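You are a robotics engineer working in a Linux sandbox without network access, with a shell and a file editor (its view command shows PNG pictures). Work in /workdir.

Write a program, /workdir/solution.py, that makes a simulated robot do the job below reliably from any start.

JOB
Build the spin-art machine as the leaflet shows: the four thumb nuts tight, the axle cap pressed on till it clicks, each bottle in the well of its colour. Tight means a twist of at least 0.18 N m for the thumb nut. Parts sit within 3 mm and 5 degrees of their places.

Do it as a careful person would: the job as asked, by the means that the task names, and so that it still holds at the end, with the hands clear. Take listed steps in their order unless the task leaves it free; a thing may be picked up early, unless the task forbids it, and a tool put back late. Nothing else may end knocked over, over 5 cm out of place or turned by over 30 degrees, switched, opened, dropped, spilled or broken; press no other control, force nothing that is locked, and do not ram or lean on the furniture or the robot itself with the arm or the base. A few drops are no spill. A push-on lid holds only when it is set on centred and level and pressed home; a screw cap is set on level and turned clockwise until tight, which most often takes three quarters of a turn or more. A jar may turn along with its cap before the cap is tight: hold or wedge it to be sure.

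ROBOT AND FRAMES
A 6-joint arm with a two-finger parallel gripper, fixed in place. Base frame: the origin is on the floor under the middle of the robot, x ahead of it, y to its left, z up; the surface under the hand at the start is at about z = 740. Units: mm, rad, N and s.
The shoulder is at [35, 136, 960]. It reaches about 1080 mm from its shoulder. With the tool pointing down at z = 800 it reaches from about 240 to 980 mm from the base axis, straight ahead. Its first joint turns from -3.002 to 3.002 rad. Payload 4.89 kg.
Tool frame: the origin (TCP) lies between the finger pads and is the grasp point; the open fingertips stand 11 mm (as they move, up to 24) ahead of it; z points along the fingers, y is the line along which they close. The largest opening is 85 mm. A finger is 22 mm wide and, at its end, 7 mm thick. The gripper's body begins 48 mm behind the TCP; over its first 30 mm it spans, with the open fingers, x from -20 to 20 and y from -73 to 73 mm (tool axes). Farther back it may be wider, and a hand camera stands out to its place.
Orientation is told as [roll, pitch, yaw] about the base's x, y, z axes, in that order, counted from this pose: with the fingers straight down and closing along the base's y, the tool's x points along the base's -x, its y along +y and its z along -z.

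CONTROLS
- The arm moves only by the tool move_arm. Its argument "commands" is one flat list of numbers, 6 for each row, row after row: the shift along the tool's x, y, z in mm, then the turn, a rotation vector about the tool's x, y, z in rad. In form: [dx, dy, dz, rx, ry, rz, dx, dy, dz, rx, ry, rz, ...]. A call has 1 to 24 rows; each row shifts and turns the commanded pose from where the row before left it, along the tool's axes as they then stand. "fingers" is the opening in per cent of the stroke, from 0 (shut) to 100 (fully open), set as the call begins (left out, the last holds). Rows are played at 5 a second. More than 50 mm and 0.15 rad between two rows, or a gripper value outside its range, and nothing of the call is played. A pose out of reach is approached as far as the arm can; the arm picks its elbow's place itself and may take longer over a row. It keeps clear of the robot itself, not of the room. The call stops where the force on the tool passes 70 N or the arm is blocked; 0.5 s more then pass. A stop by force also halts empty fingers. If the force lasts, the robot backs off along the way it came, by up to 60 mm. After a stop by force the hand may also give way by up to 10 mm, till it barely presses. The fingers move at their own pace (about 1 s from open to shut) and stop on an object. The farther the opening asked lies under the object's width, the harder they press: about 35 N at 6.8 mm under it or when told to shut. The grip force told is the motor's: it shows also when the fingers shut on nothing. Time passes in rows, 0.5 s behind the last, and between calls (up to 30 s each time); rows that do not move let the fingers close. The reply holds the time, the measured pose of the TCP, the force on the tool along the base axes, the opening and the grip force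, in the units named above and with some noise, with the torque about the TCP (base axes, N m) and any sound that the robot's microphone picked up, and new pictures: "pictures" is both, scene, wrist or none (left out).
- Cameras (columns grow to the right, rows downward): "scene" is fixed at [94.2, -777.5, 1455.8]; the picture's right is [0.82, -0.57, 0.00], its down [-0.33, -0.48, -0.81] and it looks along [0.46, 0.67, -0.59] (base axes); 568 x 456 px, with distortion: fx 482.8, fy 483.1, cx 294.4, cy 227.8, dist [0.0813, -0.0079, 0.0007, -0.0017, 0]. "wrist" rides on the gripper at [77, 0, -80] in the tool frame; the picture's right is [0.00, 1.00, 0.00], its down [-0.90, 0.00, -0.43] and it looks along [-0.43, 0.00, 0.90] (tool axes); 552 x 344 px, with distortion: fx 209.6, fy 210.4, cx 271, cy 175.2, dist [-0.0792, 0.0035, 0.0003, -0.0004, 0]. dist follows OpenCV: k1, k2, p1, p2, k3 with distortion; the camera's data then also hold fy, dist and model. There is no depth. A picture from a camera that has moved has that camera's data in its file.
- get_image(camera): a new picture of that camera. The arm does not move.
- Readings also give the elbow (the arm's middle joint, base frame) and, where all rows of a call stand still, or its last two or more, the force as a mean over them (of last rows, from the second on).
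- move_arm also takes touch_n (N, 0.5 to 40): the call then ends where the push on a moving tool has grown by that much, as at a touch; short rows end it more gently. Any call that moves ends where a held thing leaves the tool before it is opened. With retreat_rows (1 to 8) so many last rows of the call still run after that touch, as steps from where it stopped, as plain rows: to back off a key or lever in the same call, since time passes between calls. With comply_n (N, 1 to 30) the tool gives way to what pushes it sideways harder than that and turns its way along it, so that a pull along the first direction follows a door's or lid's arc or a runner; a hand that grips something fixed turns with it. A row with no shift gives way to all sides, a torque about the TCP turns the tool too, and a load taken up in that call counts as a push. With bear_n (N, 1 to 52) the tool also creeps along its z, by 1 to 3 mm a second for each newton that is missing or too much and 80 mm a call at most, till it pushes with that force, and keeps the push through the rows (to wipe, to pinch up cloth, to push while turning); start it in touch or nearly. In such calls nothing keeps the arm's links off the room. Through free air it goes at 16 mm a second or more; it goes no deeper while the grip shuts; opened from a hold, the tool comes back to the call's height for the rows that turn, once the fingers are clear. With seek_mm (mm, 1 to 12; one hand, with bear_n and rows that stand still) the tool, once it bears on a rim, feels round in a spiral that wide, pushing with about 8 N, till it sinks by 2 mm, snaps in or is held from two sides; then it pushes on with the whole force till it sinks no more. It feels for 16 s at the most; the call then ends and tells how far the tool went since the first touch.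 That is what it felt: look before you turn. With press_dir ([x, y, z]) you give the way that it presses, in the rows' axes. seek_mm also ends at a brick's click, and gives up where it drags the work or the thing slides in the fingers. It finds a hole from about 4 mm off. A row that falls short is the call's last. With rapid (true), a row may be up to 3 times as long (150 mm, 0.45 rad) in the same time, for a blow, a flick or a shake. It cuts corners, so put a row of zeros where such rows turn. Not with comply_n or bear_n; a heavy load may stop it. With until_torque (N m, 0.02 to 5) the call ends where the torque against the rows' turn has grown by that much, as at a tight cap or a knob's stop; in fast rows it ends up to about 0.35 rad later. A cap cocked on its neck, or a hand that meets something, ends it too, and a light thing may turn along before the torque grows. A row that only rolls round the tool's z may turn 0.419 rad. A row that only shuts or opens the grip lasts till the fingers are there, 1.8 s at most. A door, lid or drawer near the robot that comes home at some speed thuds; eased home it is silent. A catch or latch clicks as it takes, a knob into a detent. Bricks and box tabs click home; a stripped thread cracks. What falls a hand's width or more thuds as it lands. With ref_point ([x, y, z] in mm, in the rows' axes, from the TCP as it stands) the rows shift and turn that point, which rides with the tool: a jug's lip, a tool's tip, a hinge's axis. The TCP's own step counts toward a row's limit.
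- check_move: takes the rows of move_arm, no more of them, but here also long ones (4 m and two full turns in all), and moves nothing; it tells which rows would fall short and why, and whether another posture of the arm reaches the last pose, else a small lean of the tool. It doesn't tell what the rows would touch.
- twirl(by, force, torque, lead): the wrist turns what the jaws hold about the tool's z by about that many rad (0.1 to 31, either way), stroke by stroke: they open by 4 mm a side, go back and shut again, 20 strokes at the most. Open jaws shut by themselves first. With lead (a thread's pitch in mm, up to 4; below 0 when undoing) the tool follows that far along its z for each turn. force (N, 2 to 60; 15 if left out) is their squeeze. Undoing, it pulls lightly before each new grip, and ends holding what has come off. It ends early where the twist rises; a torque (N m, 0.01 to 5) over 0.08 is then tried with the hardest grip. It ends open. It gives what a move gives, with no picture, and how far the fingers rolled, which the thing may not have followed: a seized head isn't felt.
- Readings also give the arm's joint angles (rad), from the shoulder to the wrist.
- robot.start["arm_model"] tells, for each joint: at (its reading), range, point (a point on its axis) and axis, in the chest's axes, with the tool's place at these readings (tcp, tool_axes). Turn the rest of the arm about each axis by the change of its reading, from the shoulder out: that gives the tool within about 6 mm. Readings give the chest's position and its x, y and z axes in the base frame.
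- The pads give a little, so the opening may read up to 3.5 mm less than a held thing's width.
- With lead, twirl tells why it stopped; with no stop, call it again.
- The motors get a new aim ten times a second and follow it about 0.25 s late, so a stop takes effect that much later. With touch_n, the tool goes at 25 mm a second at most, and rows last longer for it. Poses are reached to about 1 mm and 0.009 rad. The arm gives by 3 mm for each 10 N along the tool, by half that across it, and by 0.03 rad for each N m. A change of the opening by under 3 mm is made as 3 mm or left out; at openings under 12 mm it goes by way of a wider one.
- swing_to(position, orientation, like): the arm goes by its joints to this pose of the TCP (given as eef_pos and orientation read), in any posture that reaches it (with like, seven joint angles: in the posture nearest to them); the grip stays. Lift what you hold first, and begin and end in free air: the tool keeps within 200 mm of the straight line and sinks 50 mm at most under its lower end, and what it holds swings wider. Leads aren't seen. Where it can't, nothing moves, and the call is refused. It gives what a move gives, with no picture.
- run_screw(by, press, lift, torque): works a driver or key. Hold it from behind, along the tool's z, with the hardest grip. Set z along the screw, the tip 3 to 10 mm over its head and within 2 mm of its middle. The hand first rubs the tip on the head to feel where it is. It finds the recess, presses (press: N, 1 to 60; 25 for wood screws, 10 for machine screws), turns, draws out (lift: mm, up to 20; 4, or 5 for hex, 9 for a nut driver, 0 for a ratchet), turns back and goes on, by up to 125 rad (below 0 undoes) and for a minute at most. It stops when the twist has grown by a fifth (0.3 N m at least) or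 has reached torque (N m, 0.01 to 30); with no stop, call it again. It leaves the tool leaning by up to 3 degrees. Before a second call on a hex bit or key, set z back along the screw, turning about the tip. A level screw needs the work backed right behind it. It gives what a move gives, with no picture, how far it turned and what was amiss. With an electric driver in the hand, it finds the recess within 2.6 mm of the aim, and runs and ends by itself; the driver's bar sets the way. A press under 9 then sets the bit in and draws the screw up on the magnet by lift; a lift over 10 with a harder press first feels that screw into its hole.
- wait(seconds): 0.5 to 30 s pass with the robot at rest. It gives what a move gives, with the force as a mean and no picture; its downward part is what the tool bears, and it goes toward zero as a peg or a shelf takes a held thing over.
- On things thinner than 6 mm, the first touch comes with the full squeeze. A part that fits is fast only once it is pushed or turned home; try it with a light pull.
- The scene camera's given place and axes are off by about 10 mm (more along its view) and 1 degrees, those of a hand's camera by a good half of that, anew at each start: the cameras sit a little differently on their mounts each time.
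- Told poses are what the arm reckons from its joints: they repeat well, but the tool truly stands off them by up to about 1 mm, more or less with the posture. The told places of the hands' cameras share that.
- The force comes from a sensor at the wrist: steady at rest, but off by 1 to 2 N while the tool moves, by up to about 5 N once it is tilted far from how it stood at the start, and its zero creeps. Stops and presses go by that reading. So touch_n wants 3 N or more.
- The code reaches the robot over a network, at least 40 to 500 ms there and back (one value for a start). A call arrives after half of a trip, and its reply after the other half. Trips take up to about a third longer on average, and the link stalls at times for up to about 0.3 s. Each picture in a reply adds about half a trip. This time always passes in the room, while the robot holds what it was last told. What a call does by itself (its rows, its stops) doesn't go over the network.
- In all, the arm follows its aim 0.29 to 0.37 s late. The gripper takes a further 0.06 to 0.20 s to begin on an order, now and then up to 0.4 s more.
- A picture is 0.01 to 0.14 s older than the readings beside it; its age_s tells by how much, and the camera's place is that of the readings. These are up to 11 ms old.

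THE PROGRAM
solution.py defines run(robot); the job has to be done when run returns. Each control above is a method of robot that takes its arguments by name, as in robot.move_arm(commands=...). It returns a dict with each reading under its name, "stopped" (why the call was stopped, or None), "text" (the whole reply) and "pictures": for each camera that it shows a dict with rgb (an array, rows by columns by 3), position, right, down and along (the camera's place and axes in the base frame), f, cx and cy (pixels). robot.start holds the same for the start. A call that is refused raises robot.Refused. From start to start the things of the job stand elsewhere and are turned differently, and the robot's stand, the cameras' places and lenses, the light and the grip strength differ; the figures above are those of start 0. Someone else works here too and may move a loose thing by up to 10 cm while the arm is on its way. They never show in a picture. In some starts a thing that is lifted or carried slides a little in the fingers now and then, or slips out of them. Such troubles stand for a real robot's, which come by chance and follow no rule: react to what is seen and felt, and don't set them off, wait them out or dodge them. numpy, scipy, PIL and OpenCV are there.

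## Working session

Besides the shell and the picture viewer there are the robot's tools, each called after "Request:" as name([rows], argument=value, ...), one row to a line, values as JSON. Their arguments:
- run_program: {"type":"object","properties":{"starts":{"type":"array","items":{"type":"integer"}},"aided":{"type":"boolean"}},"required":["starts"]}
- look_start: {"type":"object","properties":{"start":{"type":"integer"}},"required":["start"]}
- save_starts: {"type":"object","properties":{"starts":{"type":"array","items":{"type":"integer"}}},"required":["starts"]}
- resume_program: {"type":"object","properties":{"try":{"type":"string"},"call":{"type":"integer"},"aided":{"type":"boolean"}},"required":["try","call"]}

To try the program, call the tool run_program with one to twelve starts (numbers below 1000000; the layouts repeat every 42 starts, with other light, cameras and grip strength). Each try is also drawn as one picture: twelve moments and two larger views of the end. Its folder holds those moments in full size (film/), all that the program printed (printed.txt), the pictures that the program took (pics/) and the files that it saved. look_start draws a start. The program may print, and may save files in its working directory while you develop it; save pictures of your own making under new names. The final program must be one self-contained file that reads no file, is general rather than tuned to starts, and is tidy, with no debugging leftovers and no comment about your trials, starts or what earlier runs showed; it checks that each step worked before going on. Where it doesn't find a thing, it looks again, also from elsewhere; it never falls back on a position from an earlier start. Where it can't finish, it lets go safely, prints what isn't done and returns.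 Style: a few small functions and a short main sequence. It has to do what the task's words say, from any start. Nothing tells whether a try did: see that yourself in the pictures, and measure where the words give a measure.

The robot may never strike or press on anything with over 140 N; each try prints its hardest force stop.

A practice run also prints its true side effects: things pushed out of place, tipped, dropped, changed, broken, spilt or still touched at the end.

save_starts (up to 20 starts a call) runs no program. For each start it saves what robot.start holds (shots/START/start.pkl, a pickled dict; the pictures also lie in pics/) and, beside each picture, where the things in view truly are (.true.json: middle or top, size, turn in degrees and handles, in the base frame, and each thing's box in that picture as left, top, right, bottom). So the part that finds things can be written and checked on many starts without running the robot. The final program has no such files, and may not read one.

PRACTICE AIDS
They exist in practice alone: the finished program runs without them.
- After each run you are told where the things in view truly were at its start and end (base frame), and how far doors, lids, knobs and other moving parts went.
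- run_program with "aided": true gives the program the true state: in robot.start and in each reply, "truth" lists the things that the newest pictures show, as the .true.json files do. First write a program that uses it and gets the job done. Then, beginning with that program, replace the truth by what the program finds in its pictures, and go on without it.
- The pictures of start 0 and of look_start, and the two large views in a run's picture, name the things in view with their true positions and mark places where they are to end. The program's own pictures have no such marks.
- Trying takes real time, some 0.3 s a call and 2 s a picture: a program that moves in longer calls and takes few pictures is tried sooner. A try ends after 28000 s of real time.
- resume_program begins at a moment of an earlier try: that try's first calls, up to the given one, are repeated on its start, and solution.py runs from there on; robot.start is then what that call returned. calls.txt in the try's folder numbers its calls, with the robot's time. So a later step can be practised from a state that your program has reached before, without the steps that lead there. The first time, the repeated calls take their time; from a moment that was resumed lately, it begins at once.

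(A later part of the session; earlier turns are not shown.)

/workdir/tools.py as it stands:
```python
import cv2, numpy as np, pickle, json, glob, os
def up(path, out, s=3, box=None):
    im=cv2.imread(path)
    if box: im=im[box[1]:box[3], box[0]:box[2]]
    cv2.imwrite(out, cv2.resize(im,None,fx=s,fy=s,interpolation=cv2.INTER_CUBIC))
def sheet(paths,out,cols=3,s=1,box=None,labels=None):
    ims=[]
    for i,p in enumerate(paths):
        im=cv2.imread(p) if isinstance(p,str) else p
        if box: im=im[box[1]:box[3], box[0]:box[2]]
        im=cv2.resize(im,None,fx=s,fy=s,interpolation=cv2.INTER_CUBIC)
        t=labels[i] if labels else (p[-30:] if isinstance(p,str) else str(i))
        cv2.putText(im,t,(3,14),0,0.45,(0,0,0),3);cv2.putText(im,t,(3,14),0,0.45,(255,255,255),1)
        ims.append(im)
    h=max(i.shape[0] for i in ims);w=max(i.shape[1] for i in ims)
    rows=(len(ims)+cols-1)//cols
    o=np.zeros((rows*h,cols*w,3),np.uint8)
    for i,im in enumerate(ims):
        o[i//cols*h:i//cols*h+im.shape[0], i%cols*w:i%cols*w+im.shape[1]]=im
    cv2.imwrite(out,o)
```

```bash
cd /workdir; python3 -c "
from tools import *
import collections
D=collections.defaultdict(list)
for i in range(44):
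    d=pickle.load(open(f'shots/{i}/start.pkl','rb'))
    T={}
    for c in ['scene','wrist']:
        for t in json.load(open(f'shots/{i}/pics/000_{c}.true.json'))['things']:
            T[(t['name'],tuple(t['centre']))]=t
    for t in T.values(): D[t['name']].append(t['centre']+[t['yaw']]+t['size']+t['foot_top_z'])
    w=d['pictures']['wrist'];s=d['pictures']['scene']
    cov=[t for t in T.values() if t['name']=='gear cover']
    print(i,d['eef_pos'],d['arm_model']['point'][0][:2],d['chest position'][2],round(w['f']),w['rgb'].shape[:2],s['position'].round(),len(T),[(c['centre'],c['yaw']) for c in cov])
for k,v in D.items():
    v=np.array(v);print(k,len(v),v.min(0),v.max(0))
"
```

```text
0 [539.7, 223.4, 1004.4] [60.0, 0.0] 959.9 210 (344, 552) [  94. -778. 1456.] 16 [([628.0, 320.0, 750.0], 0.0)]
1 [419.4, 274.0, 1076.3] [60.0, 0.0] 959.9 210 (344, 552) [ 155. -506. 1604.] 16 [([628.0, 420.0, 750.0], 0.0)]
2 [586.1, -127.7, 1091.4] [60.0, 0.0] 960.0 210 (344, 552) [ 288.  669. 1769.] 16 [([778.0, 470.0, 750.0], 0.0)]
3 [395.0, 317.1, 1039.3] [60.0, 0.0] 960.0 210 (344, 552) [ 336. -581. 1477.] 16 [([770.0, 472.0, 750.0], 1.0)]
4 [445.3, 269.5, 1038.9] [60.0, 0.0] 960.0 210 (344, 552) [  33. -711. 1882.] 16 [([727.0, 385.0, 750.0], 7.0)]
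5 [433.2, -15.8, 1025.0] [60.0, 0.0] 960.0 210 (344, 552) [  173. -1002.  1582.] 16 [([747.0, 394.0, 750.0], 2.0)]
6 [447.3, -221.4, 1086.6] [60.0, 0.0] 960.0 210 (344, 552) [ 185. -483. 2036.] 16 [([678.0, 470.0, 750.0], 0.0)]
7 [397.2, -301.8, 1002.0] [60.0, 0.0] 959.9 210 (344, 552) [ 181.  619. 1717.] 16 [([719.0, 411.0, 750.0], -10.0)]
8 [616.0, -147.7, 1088.2] [60.0, 0.0] 959.9 210 (344, 552) [ 262.  549. 1780.] 16 [([724.0, 410.0, 750.0], 84.0)]
9 [549.0, 34.9, 1086.0] [60.0, 0.0] 960.1 210 (344, 552) [ 116.  706. 1646.] 16 [([707.0, 435.0, 750.0], 2.0)]
10 [571.2, 204.9, 1024.4] [60.0, 0.0] 960.0 210 (344, 552) [ 222. -626. 1503.] 16 [([633.0, 462.0, 750.0], -178.0)]
11 [379.6, 218.9, 1090.3] [60.0, 0.0] 959.9 210 (344, 552) [  75. -728. 1801.] 16 [([678.0, 420.0, 750.0], 0.0)]
12 [418.1, -348.8, 1078.6] [60.0, 0.0] 960.0 210 (344, 552) [ 466. -728. 1541.] 16 [([622.0, 363.0, 750.0], 175.0)]
13 [536.9, 233.0, 1073.9] [60.0, 0.0] 960.2 210 (344, 552) [ 185. -898. 1791.] 16 [([678.0, 470.0, 750.0], 0.0)]
14 [303.3, 355.4, 1082.0] [60.0, 0.0] 960.3 210 (344, 552) [ 267. -288. 1604.] 16 [([628.0, 620.0, 750.0], 0.0)]
15 [493.4, -18.6, 1007.0] [60.0, 0.0] 960.2 210 (344, 552) [ 372.  620. 1756.] 16 [([828.0, 370.0, 750.0], 0.0)]
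16 [422.7, 396.4, 999.2] [60.0, 0.0] 959.9 210 (344, 552) [-111. -803. 1831.] 16 [([779.0, 301.0, 750.0], 3.0)]
17 [335.4, 404.2, 1073.9] [60.0, 0.0] 960.0 210 (344, 552) [  49. -647. 1817.] 16 [([523.0, 510.0, 750.0], -157.0)]
18 [361.8, 430.7, 1076.3] [60.0, 0.0] 960.1 210 (344, 552) [ 261. -593. 1445.] 16 [([618.0, 411.0, 750.0], -3.0)]
19 [464.4, -151.9, 1031.8] [60.0, 0.0] 960.1 210 (344, 552) [ 323. -676. 1463.] 16 [([735.0, 433.0, 750.0], -2.0)]
20 [515.8, 234.1, 1030.3] [60.0, 0.0] 960.1 210 (344, 552) [-180. -614. 1679.] 16 [([652.0, 468.0, 750.0], -177.0)]
21 [560.2, -20.0, 1069.9] [60.0, 0.0] 960.1 210 (344, 552) [ 361.  313. 1895.] 16 [([728.0, 470.0, 750.0], 0.0)]
22 [309.6, 349.9, 1064.4] [60.0, 0.0] 960.0 210 (344, 552) [ 232. -645. 1496.] 16 [([636.0, 331.0, 750.0], 2.0)]
23 [637.6, 76.7, 986.8] [60.0, 0.0] 960.0 210 (344, 552) [  289. -1029.  1734.] 16 [([723.0, 346.0, 750.0], -3.0)]
24 [550.7, -149.2, 1017.9] [60.0, 0.0] 959.8 210 (344, 552) [  93.  588. 1803.] 16 [([767.0, 349.0, 750.0], 1.0)]
25 [548.6, -189.6, 1061.8] [60.0, 0.0] 959.9 210 (344, 552) [  28.  744. 1921.] 16 [([728.0, 470.0, 750.0], 0.0)]
26 [603.7, -48.4, 1013.6] [60.0, 0.0] 960.0 210 (344, 552) [ 429. -690. 1545.] 16 [([772.0, 399.0, 750.0], 0.0)]
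27 [552.2, 93.0, 1074.5] [60.0, 0.0] 960.0 210 (344, 552) [ 252. -914. 1750.] 16 [([728.0, 420.0, 750.0], 0.0)]
28 [494.9, 316.9, 1019.8] [60.0, 0.0] 960.0 210 (344, 552) [  44. -516. 1658.] 16 [([751.0, 414.0, 750.0], 5.0)]
29 [583.7, 169.6, 1085.1] [60.0, 0.0] 960.0 210 (344, 552) [ 284. -738. 1430.] 16 [([678.0, 320.0, 750.0], 0.0)]
30 [411.0, 388.5, 1091.4] [60.0, 0.0] 959.9 210 (344, 552) [  72. -577. 1567.] 16 [([678.0, 370.0, 750.0], 0.0)]
31 [604.4, 8.7, 986.0] [60.0, 0.0] 960.1 210 (344, 552) [ 301.  290. 1950.] 16 [([687.0, 502.0, 750.0], -2.0)]
32 [336.3, 419.2, 1044.8] [60.0, 0.0] 959.9 210 (344, 552) [ 384. -517. 1742.] 16 [([721.0, 415.0, 750.0], 1.0)]
33 [452.7, 350.7, 1056.0] [60.0, 0.0] 959.9 210 (344, 552) [ 295. -576. 1673.] 16 [([603.0, 321.0, 750.0], 180.0)]
34 [534.3, 132.9, 1059.5] [60.0, 0.0] 959.9 210 (344, 552) [ 443. -638. 1646.] 16 [([781.0, 485.0, 750.0], 2.0)]
35 [429.7, 279.1, 1068.3] [60.0, 0.0] 959.8 210 (344, 552) [ 155. -849. 1593.] 16 [([941.0, 471.0, 750.0], 177.0)]
36 [425.7, 349.4, 1079.1] [60.0, 0.0] 960.0 210 (344, 552) [ 410. -674. 1551.] 16 [([720.0, 431.0, 750.0], 1.0)]
37 [559.0, 173.4, 1049.4] [60.0, 0.0] 960.1 210 (344, 552) [ 457. -386. 1700.] 16 [([781.0, 483.0, 750.0], -3.0)]
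38 [570.4, -45.6, 1011.1] [60.0, 0.0] 960.0 210 (344, 552) [  26. -496. 1568.] 16 [([461.0, 391.0, 750.0], 177.0)]
39 [535.8, 349.0, 1014.9] [60.0, 0.0] 960.0 210 (344, 552) [ 144. -643. 1498.] 16 [([406.0, 355.0, 750.0], 3.0)]
40 [627.3, 26.7, 1000.1] [60.0, 0.0] 959.9 210 (344, 552) [ 415. -698. 1450.] 16 [([781.0, 446.0, 750.0], 83.0)]
41 [608.1, 169.4, 990.7] [60.0, 0.0] 960.2 210 (344, 552) [ 133. -902. 1857.] 16 [([728.0, 320.0, 750.0], 0.0)]
42 [448.9, -48.4, 1042.6] [60.0, 0.0] 960.1 210 (344, 552) [ -22. -866. 1861.] 16 [([628.0, 320.0, 750.0], 0.0)]
43 [597.5, -76.5, 1079.9] [60.0, 0.0] 960.1 210 (344, 552) [  -0.  688. 1649.] 16 [([628.0, 420.0, 750.0], 0.0)]
spindle gear 44 [ 382. -440.  769. -172.   40.   40.   58.  740.  797.] [874.  32. 769. 165.  40.  40.  58. 740. 797.]
double gear 44 [ 362. -413.  755. -169.   83.   83.   30.  740.  770.] [804. 241. 755. 172.  83.  83.  30. 740. 770.]
crank gear 44 [ 337. -373.  765. -177.   95.   95.   51.  740.  791.] [909. 152. 765. 179.  95.  95.  51. 740. 791.]
spacer 175 [ 441. -226.  756. -175.   18.   18.   32.  740.  772.] [994. 602. 756. 179.  18.  18.  32. 740. 772.]
gear cover 44 [ 406.  301.  750. -178.  280.  160.   20.  740.  760.] [941. 620. 750. 180. 280. 160.  20. 740. 760.]
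splash guard 44 [ 687. -361.  760. -179.  136.  136.   40.  740.  780.] [960. 105. 760. 159. 136. 136.  40. 740. 780.]
turntable 44 [ 453. -425.  750. -173.   92.   92.   20.  740.  760.] [1029.  -33.  750.  178.   92.   92.   20.  740.  760.]
round canvas 44 [ 370.  381.  748. -177.   56.   56.   16.  740.  756.] [991. 747. 748. 180.  56.  56.  16. 740. 756.]
crank 44 [ 485. -323.  760. -152.   59.   30.   40.  740.  780.] [1037.  293.  760.  169.   59.   30.   40.  740.  780.]
dropper bottle 88 [ 306.  124.  780. -179.   27.   27.   80.  740.  820.] [1036.  813.  780.  177.   27.   27.   80.  740.  820.]
thumb nut 89 [ 320. -215.  746. -176.   26.   26.   13.  740.  753.] [885. 650. 746. 163.  26.  26.  13. 740. 753.]
```

```bash
cd /workdir; mkdir -p exp; cat > lib0.py <<'EOF'
import numpy as np, cv2, pickle
from scipy.spatial.transform import Rotation as Rot
R0=np.diag([-1.,1,-1])
def rot(yaw=0,pitch=0,roll=0): return Rot.from_euler('xyz',[roll,pitch,yaw]).as_matrix()@R0
class Arm:
    def __init__(s,robot):
        s.robot=robot; s.take(robot.start); s.cp,s.cR=s.p.copy(),s.R.copy(); s.n=0
    def take(s,r):
        s.r=r; s.p=np.array(r['eef_pos'],float); o=r['orientation']; s.R=rot(o[2],o[1],o[0]); return r
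    def rows(s,p0,R0_,p,R,step=45,astep=0.14):
        rv=Rot.from_matrix(R0_.T@R).as_rotvec()
        n=max(1,int(np.ceil(max(np.linalg.norm(p-p0)/step,np.linalg.norm(rv)/astep))))
        out=[];Rc=R0_
        for i in range(n):
            out.append(list(Rc.T@(p-p0)/n)+list(rv/n)); Rc=Rc@Rot.from_rotvec(rv/n).as_matrix()
        return out
    def go(s,p=None,R=None,step=45,astep=0.14,still=0,**k):
        p=s.p if p is None else np.array(p,float); R=s.R if R is None else R
        rows=s.rows(s.p,s.R,p,R,step,astep)+[[0]*6]*still
        while rows:
            part,rows=rows[:24],rows[24:]
            kk=dict(k)
            if rows: kk.pop('pictures',None)
            r=s.take(s.robot.move_arm(commands=[float(v) for row in part for v in row],**kk))
            if r['stopped']: print('STOP',r['stopped']); break
        return r
    def cam_pose(s,pos,at,yaw=0):
        pos=np.array(pos,float);d=np.array(at,float)-pos
        h=np.hypot(d[0],d[1])
        if h>1: yaw=np.arctan2(d[1],d[0])
        pitch=-(np.arctan2(h,-d[2])-0.4457)
        R=rot(yaw,pitch)
        return pos-R@[77,0,-80],R
    def save(s,name,r=None):
        r=r or s.r
        pickle.dump({k:v for k,v in r.items()},open(f'{name}.pkl','wb'))
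def ray(c,uv):
    K=np.array([[c['f'],0,c['cx']],[0,c.get('fy',c['f']),c['cy']],[0,0,1.]])
    n=cv2.undistortPointsIter(np.array(uv,float).reshape(-1,1,2),K,np.array(c['dist'],float),None,None,(3,50,1e-6)).reshape(-1,2)
    return n[:,:1]*c['right']+n[:,1:]*c['down']+np.array(c['along'])
def onplane(c,uv,z):
    d=ray(c,uv);p=np.array(c['position']);return p+d*((z-p[2])/d[:,2:])
def proj(c,P):
    q=(np.array(P,float).reshape(-1,3)-c['position'])@np.array([c['right'],c['down'],c['along']]).T
    x,y=q[:,0]/q[:,2],q[:,1]/q[:,2];k1,k2,p1,p2,k3=c['dist'];r=x*x+y*y;g=1+k1*r+k2*r*r+k3*r**3
    return np.c_[c['cx']+c['f']*(x*g+2*p1*x*y+p2*(r+2*x*x)),c['cy']+c.get('fy',c['f'])*(y*g+p1*(r+2*y*y)+2*p2*x*y)]
EOF
python3 -c "
from lib0 import *
d=pickle.load(open('shots/0/start.pkl','rb'));c=d['pictures']['scene']
print(onplane(c,[(290,180),(393,248)],742))
print(onplane(c,np.array([(660,637),(808,583),(1007,733),(836,805)])/3,765))
print(onplane(c,np.array([(840,829),(1005,757)])/3,740))
b=onplane(c,[(290,180),(393,248)],742)
for z in [900,950,1000]: print(z,onplane(c,np.array([(1003,247),(1360,403)])/3,z))
print(onplane(c,np.array([(535,950),(805,862),(940,645)])/3,748))
print(onplane(c,np.array([(130,548),(825,368),(590,1365),(1700,900)])/3,740))
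"
```

```text
[[ 778.32091979  233.41450686  742.        ]
 [ 800.12425701 -168.95300348  742.        ]]
[[ 518.60138901  167.93156616  765.        ]
 [ 667.74845744  169.69178587  765.        ]
 [ 677.66218837 -103.12890622  765.        ]
 [ 522.11011717  -98.9254446   765.        ]]
[[ 525.25656323  -98.65845177  740.        ]
 [ 678.29333914 -101.81510451  740.        ]]
900 [[1105.53631794  450.90698928  900.        ]
 [1113.73105473  -41.3730028   900.        ]]
950 [[1014.55608063  340.39898377  950.        ]
 [1022.01361547 -107.59529474  950.        ]]
1000 [[ 923.57584332  229.89097826 1000.        ]
 [ 930.29617622 -173.81758668 1000.        ]]
[[ 290.41934179  -90.75500793  748.        ]
 [ 480.84675366 -121.31036905  748.        ]
 [ 721.75515398   43.02594771  748.        ]]
[[ 196.7017599   615.57682317  740.        ]
 [ 963.70959345  600.77931674  740.        ]
 [ 201.63882876 -363.0442409   740.        ]
 [ 972.30231353 -491.90534381  740.        ]]
```

```bash
cd /workdir; cat > exp/e1.py <<'EOF'
def run(robot):
    a=Arm(robot)
    n=np.array([-0.88,0,0.47])
    k=0
    for h,ys in [(0.72,[170,35,-100]),(0.42,[-100,35,170]),(0.15,[170,35,-100])]:
        for y in ys:
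            c=np.array([785+140*h,y,742+260*h])
            pos=c+n*150+[0,0,15 if h<0.2 else 0]
            p,R=a.cam_pose(pos,c-np.array([0,0,20]))
            r=a.go(p,R,still=2,pictures='wrist'); print(r['text']); k+=1
    a.go([600,30,1000],rot(0),still=2,pictures='both')
    print(a.r.keys()); print(a.r.get('truth'))
EOF
cat lib0.py exp/e1.py > solution.py
```

```text
(no output)
```

Request:
run_program(starts=[0], aided=true)

```text
start 0: the program ran to its end; ended at 21 s after 10 calls; force stops 0; side effects: none; picture: runs/005_start0/film.png
truly, at the start (base frame, mm): spindle gear middle [382.0, -232.0, 769.0], turned -68.0 degrees; double gear middle [394.0, -378.0, 755.0], turned -108.0 degrees; crank gear middle [534.0, -203.0, 765.0], turned -80.0 degrees; spacer middle [492.0, 166.0, 756.0], turned -46.0 degrees; spacer middle [725.0, 175.0, 756.0], turned -25.0 degrees; spacer middle [444.0, 40.0, 756.0], turned -56.0 degrees; spacer middle [738.0, 129.0, 756.0], turned 51.0 degrees; gear cover middle [628.0, 320.0, 750.0], turned 0.0 degrees; splash guard middle [708.0, -229.0, 760.0], turned -91.0 degrees; turntable middle [740.0, -416.0, 750.0], turned -172.0 degrees; round canvas middle [391.0, 486.0, 748.0], turned 91.0 degrees; crank middle [737.0, -92.0, 760.0], turned -84.0 degrees; dropper bottle middle [821.0, 474.0, 780.0], turned -117.0 degrees; dropper bottle middle [353.0, 352.0, 780.0], turned 142.0 degrees; thumb nut middle [395.0, 143.0, 746.0], turned -64.0 degrees; thumb nut middle [453.0, -13.0, 746.0], turned -129.0 degrees
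truly, at the end (base frame, mm): spindle gear middle [382.0, -232.0, 769.0], turned -68.0 degrees; double gear middle [394.0, -378.0, 755.0], turned -108.0 degrees; crank gear middle [534.0, -203.0, 765.0], turned -80.0 degrees; spacer middle [492.0, 166.0, 756.0], turned -46.0 degrees; spacer middle [725.0, 175.0, 756.0], turned -25.0 degrees; spacer middle [444.0, 40.0, 756.0], turned -56.0 degrees; spacer middle [738.0, 129.0, 756.0], turned 51.0 degrees; gear cover middle [628.0, 320.0, 750.0], turned 0.0 degrees; splash guard middle [708.0, -229.0, 760.0], turned -91.0 degrees; turntable middle [740.0, -416.0, 750.0], turned -172.0 degrees; round canvas middle [391.0, 486.0, 748.0], turned 91.0 degrees; crank middle [737.0, -92.0, 760.0], turned -84.0 degrees; dropper bottle middle [821.0, 474.0, 780.0], turned -117.0 degrees; dropper bottle middle [353.0, 352.0, 780.0], turned 142.0 degrees; thumb nut middle [395.0, 143.0, 746.0], turned -64.0 degrees; thumb nut middle [453.0, -13.0, 746.0], turned -129.0 degrees
]]
dict_keys(['stopped', 'text', 'clock', 'eef_pos', 'orientation', 'ft_force', 'mean force', 'wrist_torque', 'width', 'gripper_force', 'joint angles', 'elbow', "joints allow a turn about the tool's z of", 'chest position', 'chest axes', 'truth', 'pictures'])
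[{'name': 'spindle gear', 'centre': [382.0, -232.0, 769.0], 'size': [40.0, 40.0, 58.0], 'yaw': -68.0, 'tilt': 0, 'foot_top_z': [740.0, 797.0]}, {'name': 'double gear', 'centre': [394.0, -378.0, 755.0], 'size': [83.0, 83.0, 30.0], 'yaw': -108.0, 'tilt': 0, 'foot_top_z': [740.0, 770.0]}, {'name': 'crank gear', 'centre': [534.0, -203.0, 765.0], 'size': [95.0, 95.0, 51.0], 'yaw': -80.0, 'tilt': 0, 'foot_top_z': [740.0, 791.0]}, {'name': 'spacer', 'centre': [492.0, 166.0, 756.0], 'size': [18.0, 18.0, 32.0], 'yaw': -46.0, 'tilt': 0, 'foot_top_z': [740.0, 772.0]}, {'name': 'spacer', 'centre': [725.0, 175.0, 756.0], 'size': [18.0, 18.0, 32.0], 'yaw': -25.0, 'tilt': 0, 'foot_top_z': [740.0, 772.0]}, {'name': 'spacer', 'centre': [444.0, 40.0, 756.0], 'size': [18.0, 18.0, 32.0], 'yaw': -56.0, 'tilt': 0, 'foot_top_z': [740.0, 772.0]}, {'name': 'spacer', 'centre': [738.0, 129.0, 756.0], 'size': [18.0, 18.0, 32.0], 'yaw': 51.0, 'tilt': 0, 'foot_top_z': [740.0, 772.0]}, {'name': 'gear cover', 'centre': [628.0, 320.0, 750.0], 'size': [280.0, 160.0, 20.0], 'yaw': 0.0, 'tilt': 0, 'foot_top_z': [740.0, 760.0]}, {'name': 'splash guard', 'centre': [708.0, -229.0, 760.0], 'size': [136.0, 136.0, 40.0], 'yaw': -91.0, 'tilt': 0, 'foot_top_z': [740.0, 780.0]}, {'name': 'turntable', 'centre': [740.0, -416.0, 750.0], 'size': [92.0, 92.0, 20.0], 'yaw': -172.0, 'tilt': 0, 'foot_top_z': [740.0, 760.0]}, {'name': 'round canvas', 'centre': [391.0, 486.0, 748.0], 'size': [56.0, 56.0, 16.0], 'yaw': 91.0, 'tilt': 0, 'foot_top_z': [740.0, 756.0]}, {'name': 'crank', 'centre': [737.0, -92.0, 760.0], 'size': [59.0, 30.0, 40.0], 'yaw': -84.0, 'tilt': 0, 'foot_top_z': [740.0, 780.0]}, {'name': 'dropper bottle', 'centre': [821.0, 474.0, 780.0], 'size': [27.0, 27.0, 80.0], 'yaw': -117.0, 'tilt': 0, 'foot_top_z': [740.0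, 820.0]}, {'name': 'dropper bottle', 'centre': [353.0, 352.0, 780.0], 'size': [27.0, 27.0, 80.0], 'yaw': 142.0, 'tilt': 0, 'foot_top_z': [740.0, 820.0]}, {'name': 'thumb nut', 'centre': [395.0, 143.0, 746.0], 'size': [26.0, 26.0, 13.0], 'yaw': -64.0, 'tilt': 0, 'foot_top_z': [740.0, 753.0]}, {'name': 'thumb nut', 'centre': [453.0, -13.0, 746.0], 'size': [26.0, 26.0, 13.0], 'yaw': -129.0, 'tilt': 0, 'foot_top_z': [740.0, 753.0]}]
```

```bash
cd /workdir; ls runs/005_start0 runs/005_start0/pics; head -30 runs/005_start0/printed.txt; cat runs/005_start0/calls.txt | cut -c1-200; python3 -c "
from tools import *
import glob
f=sorted(glob.glob('runs/005_start0/pics/*wrist.png'))
ims=[cv2.imread(p)[::-1,::-1].copy() for p in f]
sheet(ims[1:10],'v/a.png',3,labels=f[1:10])
"
```

```text
runs/005_start0:
calls.txt
film
film.png
pics
printed.txt
solution.py

runs/005_start0/pics:
000_scene.json
000_scene.png
000_wrist.json
000_wrist.png
001_wrist.json
001_wrist.png
002_wrist.json
002_wrist.png
003_wrist.json
003_wrist.png
005_wrist.json
005_wrist.png
006_wrist.json
006_wrist.png
007_wrist.json
007_wrist.png
009_wrist.json
009_wrist.png
010_wrist.json
010_wrist.png
011_wrist.json
011_wrist.png
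013_scene.json
013_scene.png
013_wrist.json
013_wrist.png
clock: 2.8
eef_pos: [860.6, 169.9, 968.6]
orientation: [-0.002, -0.52, -0.006]
ft_force: [0.4, 1.2, -0.8]
mean force: [1.49, 0.95, -0.42]
wrist_torque: [-0.12, 0.03, -0.09]
width: 85.0
gripper_force: 0.1
joint angles: [0.054, 0.63, 0.0, 1.401, 2.55, 1.6, 0.051]
elbow: [310.0, 19.9, 1303.1]
joints allow a turn about the tool's z of: [2.967, -2.967]
chest position: [0.2, 0.0, 959.9]
chest axes: [[1.0, 0.0, 0.0], [0.0, 1.0, 0.0], [0.0, 0.0, 1.0]]
clock: 4.7
eef_pos: [861.2, 34.5, 969.3]
orientation: [0.007, -0.525, 0.0]
ft_force: [1.2, 0.3, 0.1]
mean force: [1.08, 0.26, -0.24]
wrist_torque: [-0.01, 0.19, -0.03]
width: 85.0
gripper_force: 0.1
joint angles: [-0.15, 0.586, 0.0, 1.477, 2.583, 1.489, -0.131]
elbow: [293.1, -28.1, 1314.1]
joints allow a turn about the tool's z of: [3.142, -2.793]
chest position: [0.2, 0.0, 959.9]
chest axes: [[1.0, -0.0001, 0.0], [0.0001, 1.0, 0.0], [0.0, 0.0, 1.0]]
clock: 6.5
eef_pos: [860.5, -99.8, 968.6]
orientation: [-0.003, -0.527, 0.005]
ft_force: [0.9, 1.3, -0.5]
1 2.8 s move_arm
2 4.7 s move_arm
3 6.5 s move_arm
4 8.2 s move_arm
5 10.3 s move_arm
6 12.2 s move_arm
7 13.9 s move_arm
8 15.7 s move_arm
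9 17.8 s move_arm
10 20.5 s move_arm
```

View /workdir/v/a.png

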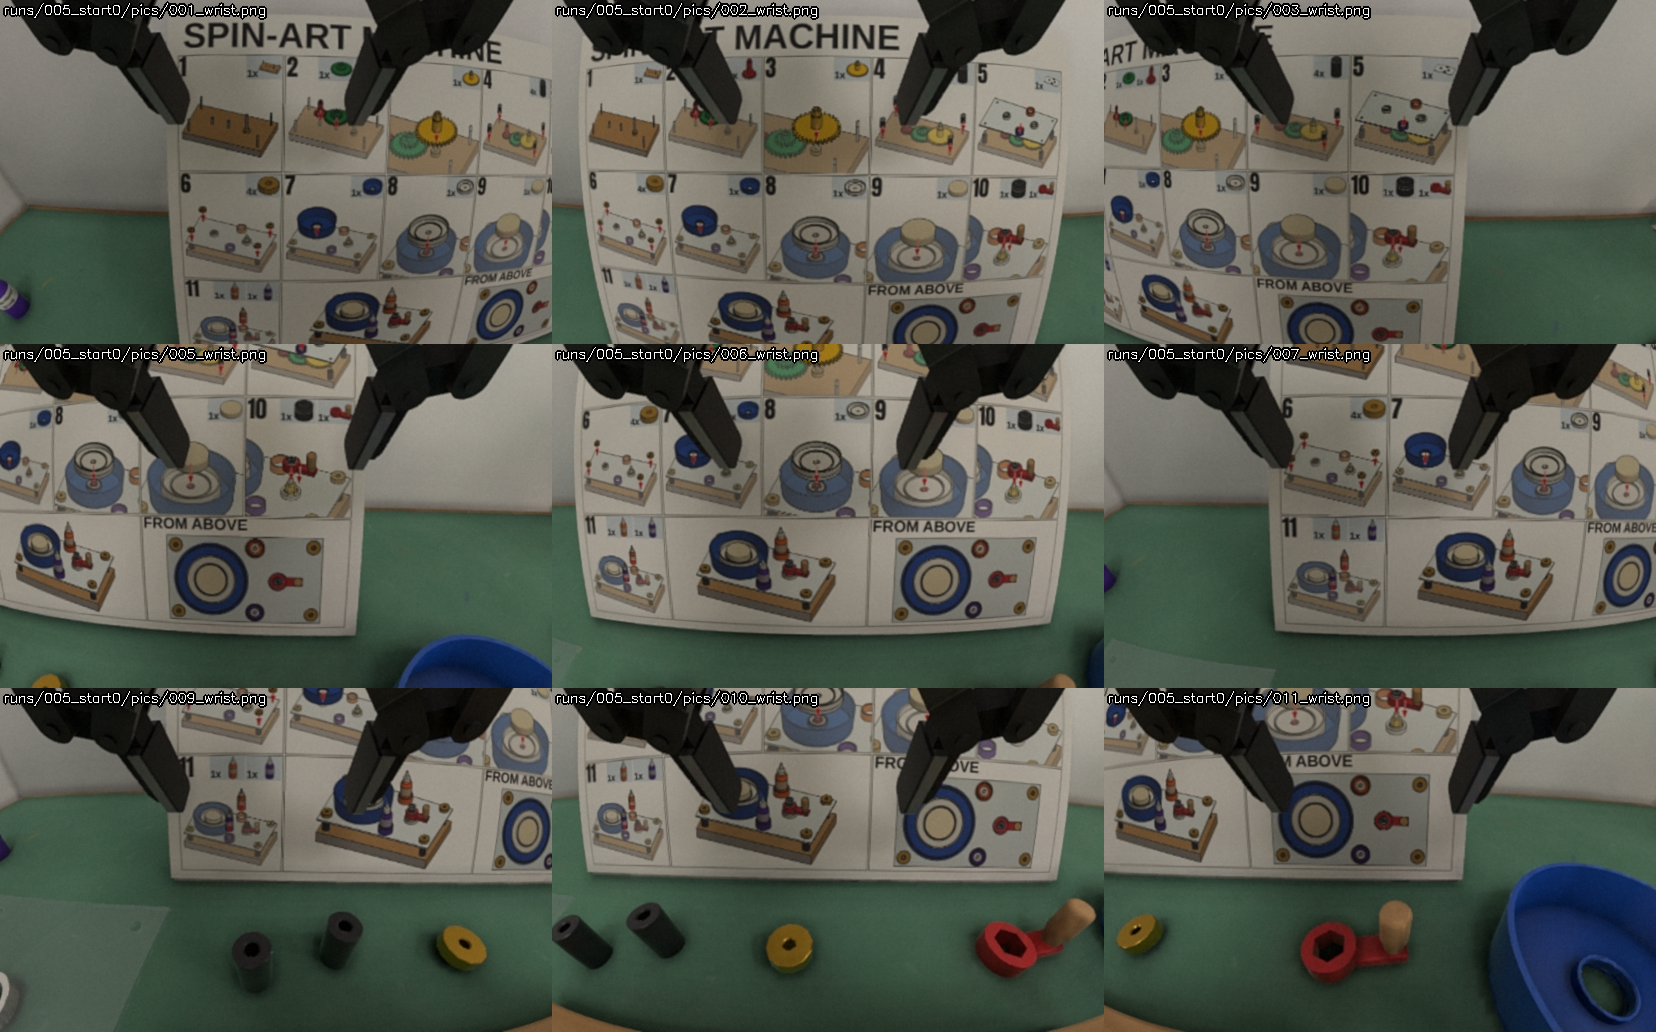

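View /workdir/runs/005_start0/film.png

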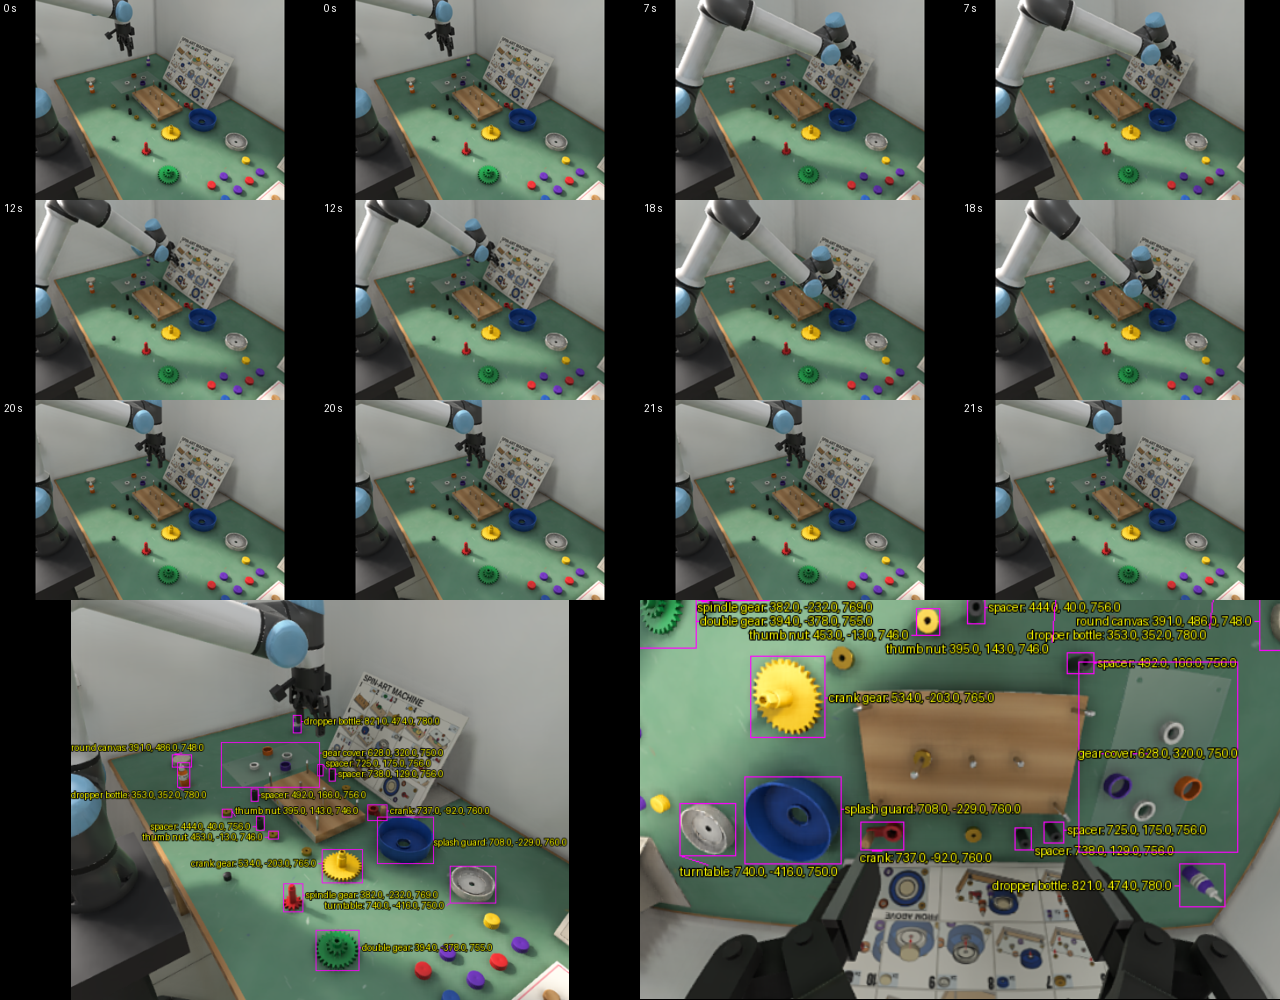

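```bash
cd /workdir; python3 -c "
from tools import *
import glob
def g(n,box,s):
    im=cv2.imread(f'runs/005_start0/pics/{n:03d}_wrist.png')[::-1,::-1][box[1]:box[3],box[0]:box[2]]
    im=cv2.resize(im,None,fx=s,fy=s,interpolation=cv2.INTER_CUBIC)
    return np.clip(im*1.5,0,255).astype(np.uint8)
sheet([g(1,(175,50,395,175),4),g(3,(150,50,370,175),4),g(7,(170,50,390,175),4),g(5,(140,50,360,175),4),g(7,(170,165,460,290),3),g(5,(140,165,360,290),4)],'v/a.png',2)
"
```

```text
(no output)
```

View /workdir/v/a.png

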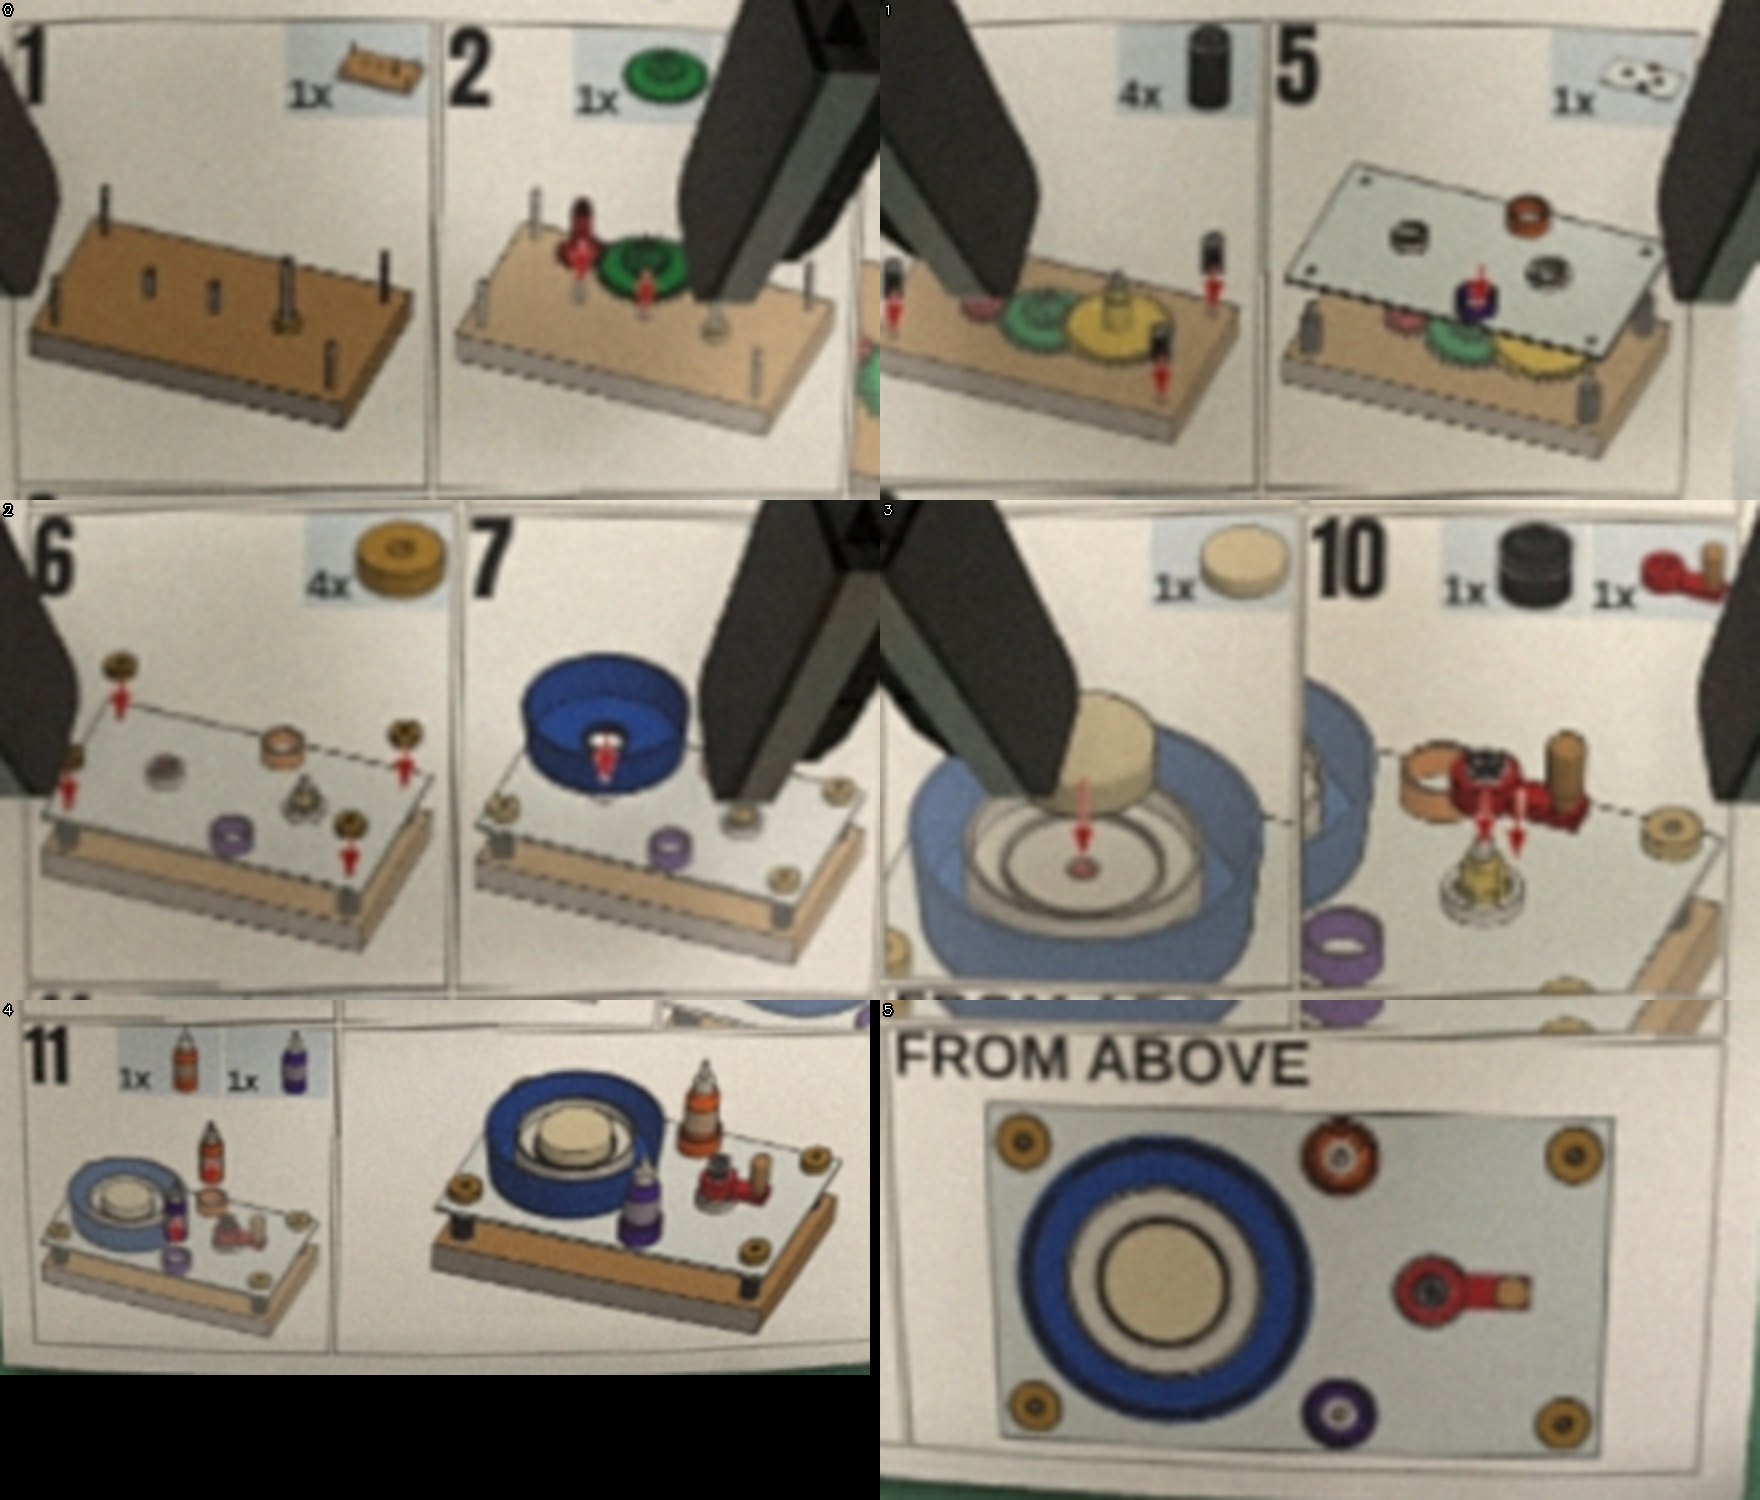

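```bash
cd /workdir; cat > exp/e2.py <<'EOF'
def run(robot):
    a=Arm(robot)
    P=dict(spindle=(382,-232,797),double=(394,-378,770),yellow=(534,-203,791),turn=(740,-416,760),guard=(708,-229,780),crank=(737,-92,780),
      ax1=(598,-25,815),ax3=(598,95,815),coverA=(690,320,760),coverB=(560,320,760),bottle=(353,352,820),canvas=(391,486,756),nut=(395,143,753),spacer=(444,40,772),cap=(295,-90,755))
    for k,c in P.items():
        c=np.array(c,float)
        for j,(ang,yaw) in enumerate([(0,0),(50,0),(50,1.2 if c[1]<200 else -1.2)]):
            if c[0]<420 and j==1: yaw=-1.2 if c[1]<200 else 1.2
            if k in('bottle','canvas') and j==2: yaw=0.8
            if k in('bottle','canvas') and j==1: yaw=1.5
            t=np.radians(ang);d=np.array([np.sin(t)*np.cos(yaw),np.sin(t)*np.sin(yaw),-np.cos(t)])
            at=c-[0,0,0 if j==0 else 10]
            p,R=a.cam_pose(at-d*(145 if j==0 else 150),at,yaw)
            if j==0: a.go(np.r_[a.p[:2],930]);a.go(np.r_[p[:2],930],R)
            r=a.go(p,R,still=2,pictures='wrist'); a.save(f'{k}{j}'); print(k,j,a.p-p)
EOF
cat lib0.py exp/e2.py > solution.py
```

```text
(no output)
```

Request:
run_program(starts=[0])

```text
start 0: the program ran to its end; ended at 182 s after 75 calls; force stops 0; side effects: none; picture: runs/006_start0/film.png
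truly, at the start (base frame, mm): spindle gear middle [382.0, -232.0, 769.0], turned -68.0 degrees; double gear middle [394.0, -378.0, 755.0], turned -108.0 degrees; crank gear middle [534.0, -203.0, 765.0], turned -80.0 degrees; spacer middle [492.0, 166.0, 756.0], turned -46.0 degrees; spacer middle [725.0, 175.0, 756.0], turned -25.0 degrees; spacer middle [444.0, 40.0, 756.0], turned -56.0 degrees; spacer middle [738.0, 129.0, 756.0], turned 51.0 degrees; gear cover middle [628.0, 320.0, 750.0], turned 0.0 degrees; splash guard middle [708.0, -229.0, 760.0], turned -91.0 degrees; turntable middle [740.0, -416.0, 750.0], turned -172.0 degrees; round canvas middle [391.0, 486.0, 748.0], turned 91.0 degrees; crank middle [737.0, -92.0, 760.0], turned -84.0 degrees; dropper bottle middle [821.0, 474.0, 780.0], turned -117.0 degrees; dropper bottle middle [353.0, 352.0, 780.0], turned 142.0 degrees; thumb nut middle [395.0, 143.0, 746.0], turned -64.0 degrees; thumb nut middle [453.0, -13.0, 746.0], turned -129.0 degrees
truly, at the end (base frame, mm): spindle gear middle [382.0, -232.0, 769.0], turned -68.0 degrees; double gear middle [394.0, -378.0, 755.0], turned -108.0 degrees; crank gear middle [534.0, -203.0, 765.0], turned -80.0 degrees; spacer middle [492.0, 166.0, 756.0], turned -46.0 degrees; spacer middle [725.0, 175.0, 756.0], turned -25.0 degrees; spacer middle [444.0, 40.0, 756.0], turned -56.0 degrees; spacer middle [738.0, 129.0, 756.0], turned 51.0 degrees; gear cover middle [628.0, 320.0, 750.0], turned 0.0 degrees; splash guard middle [708.0, -229.0, 760.0], turned -91.0 degrees; turntable middle [740.0, -416.0, 750.0], turned -172.0 degrees; crank middle [737.0, -92.0, 760.0], turned -84.0 degrees; dropper bottle middle [821.0, 474.0, 780.0], turned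 -117.0 degrees; dropper bottle middle [353.0, 352.0, 780.0], turned 142.0 degrees; thumb nut middle [453.0, -13.0, 746.0], turned -129.0 degrees; thumb nut middle [490.0, -117.0, 746.0], turned 74.0 degrees; thumb nut middle [736.0, 51.0, 746.0], turned 132.0 degrees
spindle 0 [ 0.00936565 -0.8         0.07862927]
spindle 1 [0.43610958 0.20408386 0.11355477]
spindle 2 [ 0.43610958  0.19591614 -0.58644523]
double 0 [ 0.30936565 -0.3        -0.12137073]
double 1 [-0.06389042  0.60408386  0.11355477]
double 2 [-0.06389042 -0.20408386  0.21355477]
yellow 0 [-0.29063435  0.3        -0.22137073]
yellow 1 [0.79040687 0.4        0.31355477]
yellow 2 [-0.36389042 -0.50408386 -0.18644523]
turn 0 [-3.39063435  2.2        10.27862927]
turn 1 [-0.20959313 -0.4         0.01355477]
turn 2 [ 0.23610958  0.19591614 -0.08644523]
guard 0 [0.80936565 0.4        0.17862927]
guard 1 [ 0.19040687 -0.4         0.31355477]
guard 2 [-0.36389042  0.59591614 -0.48644523]
crank 0 [ 0.30936565  0.1        -0.12137073]
crank 1 [ 0.19040687  0.4        -0.08644523]
crank 2 [-0.46389042 -0.30408386  0.01355477]
ax1 0 [-0.49063435  1.1         0.17862927]
ax1 1 [-0.00959313 -0.2        -0.18644523]
ax1 2 [0.73610958 0.29591614 0.21355477]
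ax3 0 [0.40936565 0.2        0.17862927]
ax3 1 [-0.50959313 -0.2        -0.18644523]
ax3 2 [-0.06389042  0.49591614  0.41355477]
coverA 0 [ 0.00936565 -0.4        -0.02137073]
coverA 1 [-0.00959313 -0.1        -0.08644523]
coverA 2 [-0.26389042  0.10408386  0.31355477]
coverB 0 [-0.39063435 -1.         -0.42137073]
coverB 1 [ 0.19040687 -0.4         1.01355477]
coverB 2 [-0.36389042 -0.29591614  0.21355477]
bottle 0 [-0.09063435 -0.5         0.07862927]
bottle 1 [-0.37305333  0.06112225 -0.08644523]
bottle 2 [ 0.3447849   0.08618458 -0.28644523]
canvas 0 [ 0.70936565  0.2        -0.22137073]
canvas 1 [-0.47305333 -0.23887775 -0.08644523]
canvas 2 [ 0.3447849   0.28618458 -0.08644523]
nut 0 [-0.09063435 -0.5        -0.72137073]
nut 1 [ 0.83610958 -0.39591614  0.31355477]
nut 2 [ 0.03610958 11.79591614  0.71355477]
spacer 0 [0.80936565 0.3        0.27862927]
spacer 1 [ 0.19040687  0.         -0.18644523]
spacer 2 [-0.26389042  0.59591614  0.01355477]
cap 0 [-0.79063435  0.4         0.47862927]
cap 1 [17.63610958 -5.09591614 -2.48644523]
cap 2 [17.53610958 16.59591614 -2.48644523]
```

```bash
cd /workdir; ls runs/006_start0; python3 -c "
from tools import *
def g(n,s=3,w=95):
    d=pickle.load(open(f'runs/006_start0/{n}.pkl','rb'))
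    im=d['pictures']['wrist']['rgb'][::-1,::-1,::-1][169-85:169+85,281-w:281+w]
    return cv2.resize(im,None,fx=s,fy=s,interpolation=cv2.INTER_CUBIC)
for o,L in dict(a=['spindle','double','yellow'],b=['turn','guard','crank'],c=['ax1','ax3','coverA'],d=['nut','spacer','cap']).items():
    N=[f'{k}{j}' for k in L for j in range(3)]
    sheet([g(n) for n in N],f'v/{o}.png',3,labels=N)
"
```

```text
ax10.pkl
ax11.pkl
ax12.pkl
ax30.pkl
ax31.pkl
ax32.pkl
bottle0.pkl
bottle1.pkl
bottle2.pkl
calls.txt
canvas0.pkl
canvas1.pkl
canvas2.pkl
cap0.pkl
cap1.pkl
cap2.pkl
coverA0.pkl
coverA1.pkl
coverA2.pkl
coverB0.pkl
coverB1.pkl
coverB2.pkl
crank0.pkl
crank1.pkl
crank2.pkl
double0.pkl
double1.pkl
double2.pkl
film
film.png
guard0.pkl
guard1.pkl
guard2.pkl
nut0.pkl
nut1.pkl
nut2.pkl
pics
printed.txt
solution.py
spacer0.pkl
spacer1.pkl
spacer2.pkl
spindle0.pkl
spindle1.pkl
spindle2.pkl
turn0.pkl
turn1.pkl
turn2.pkl
yellow0.pkl
yellow1.pkl
yellow2.pkl
```

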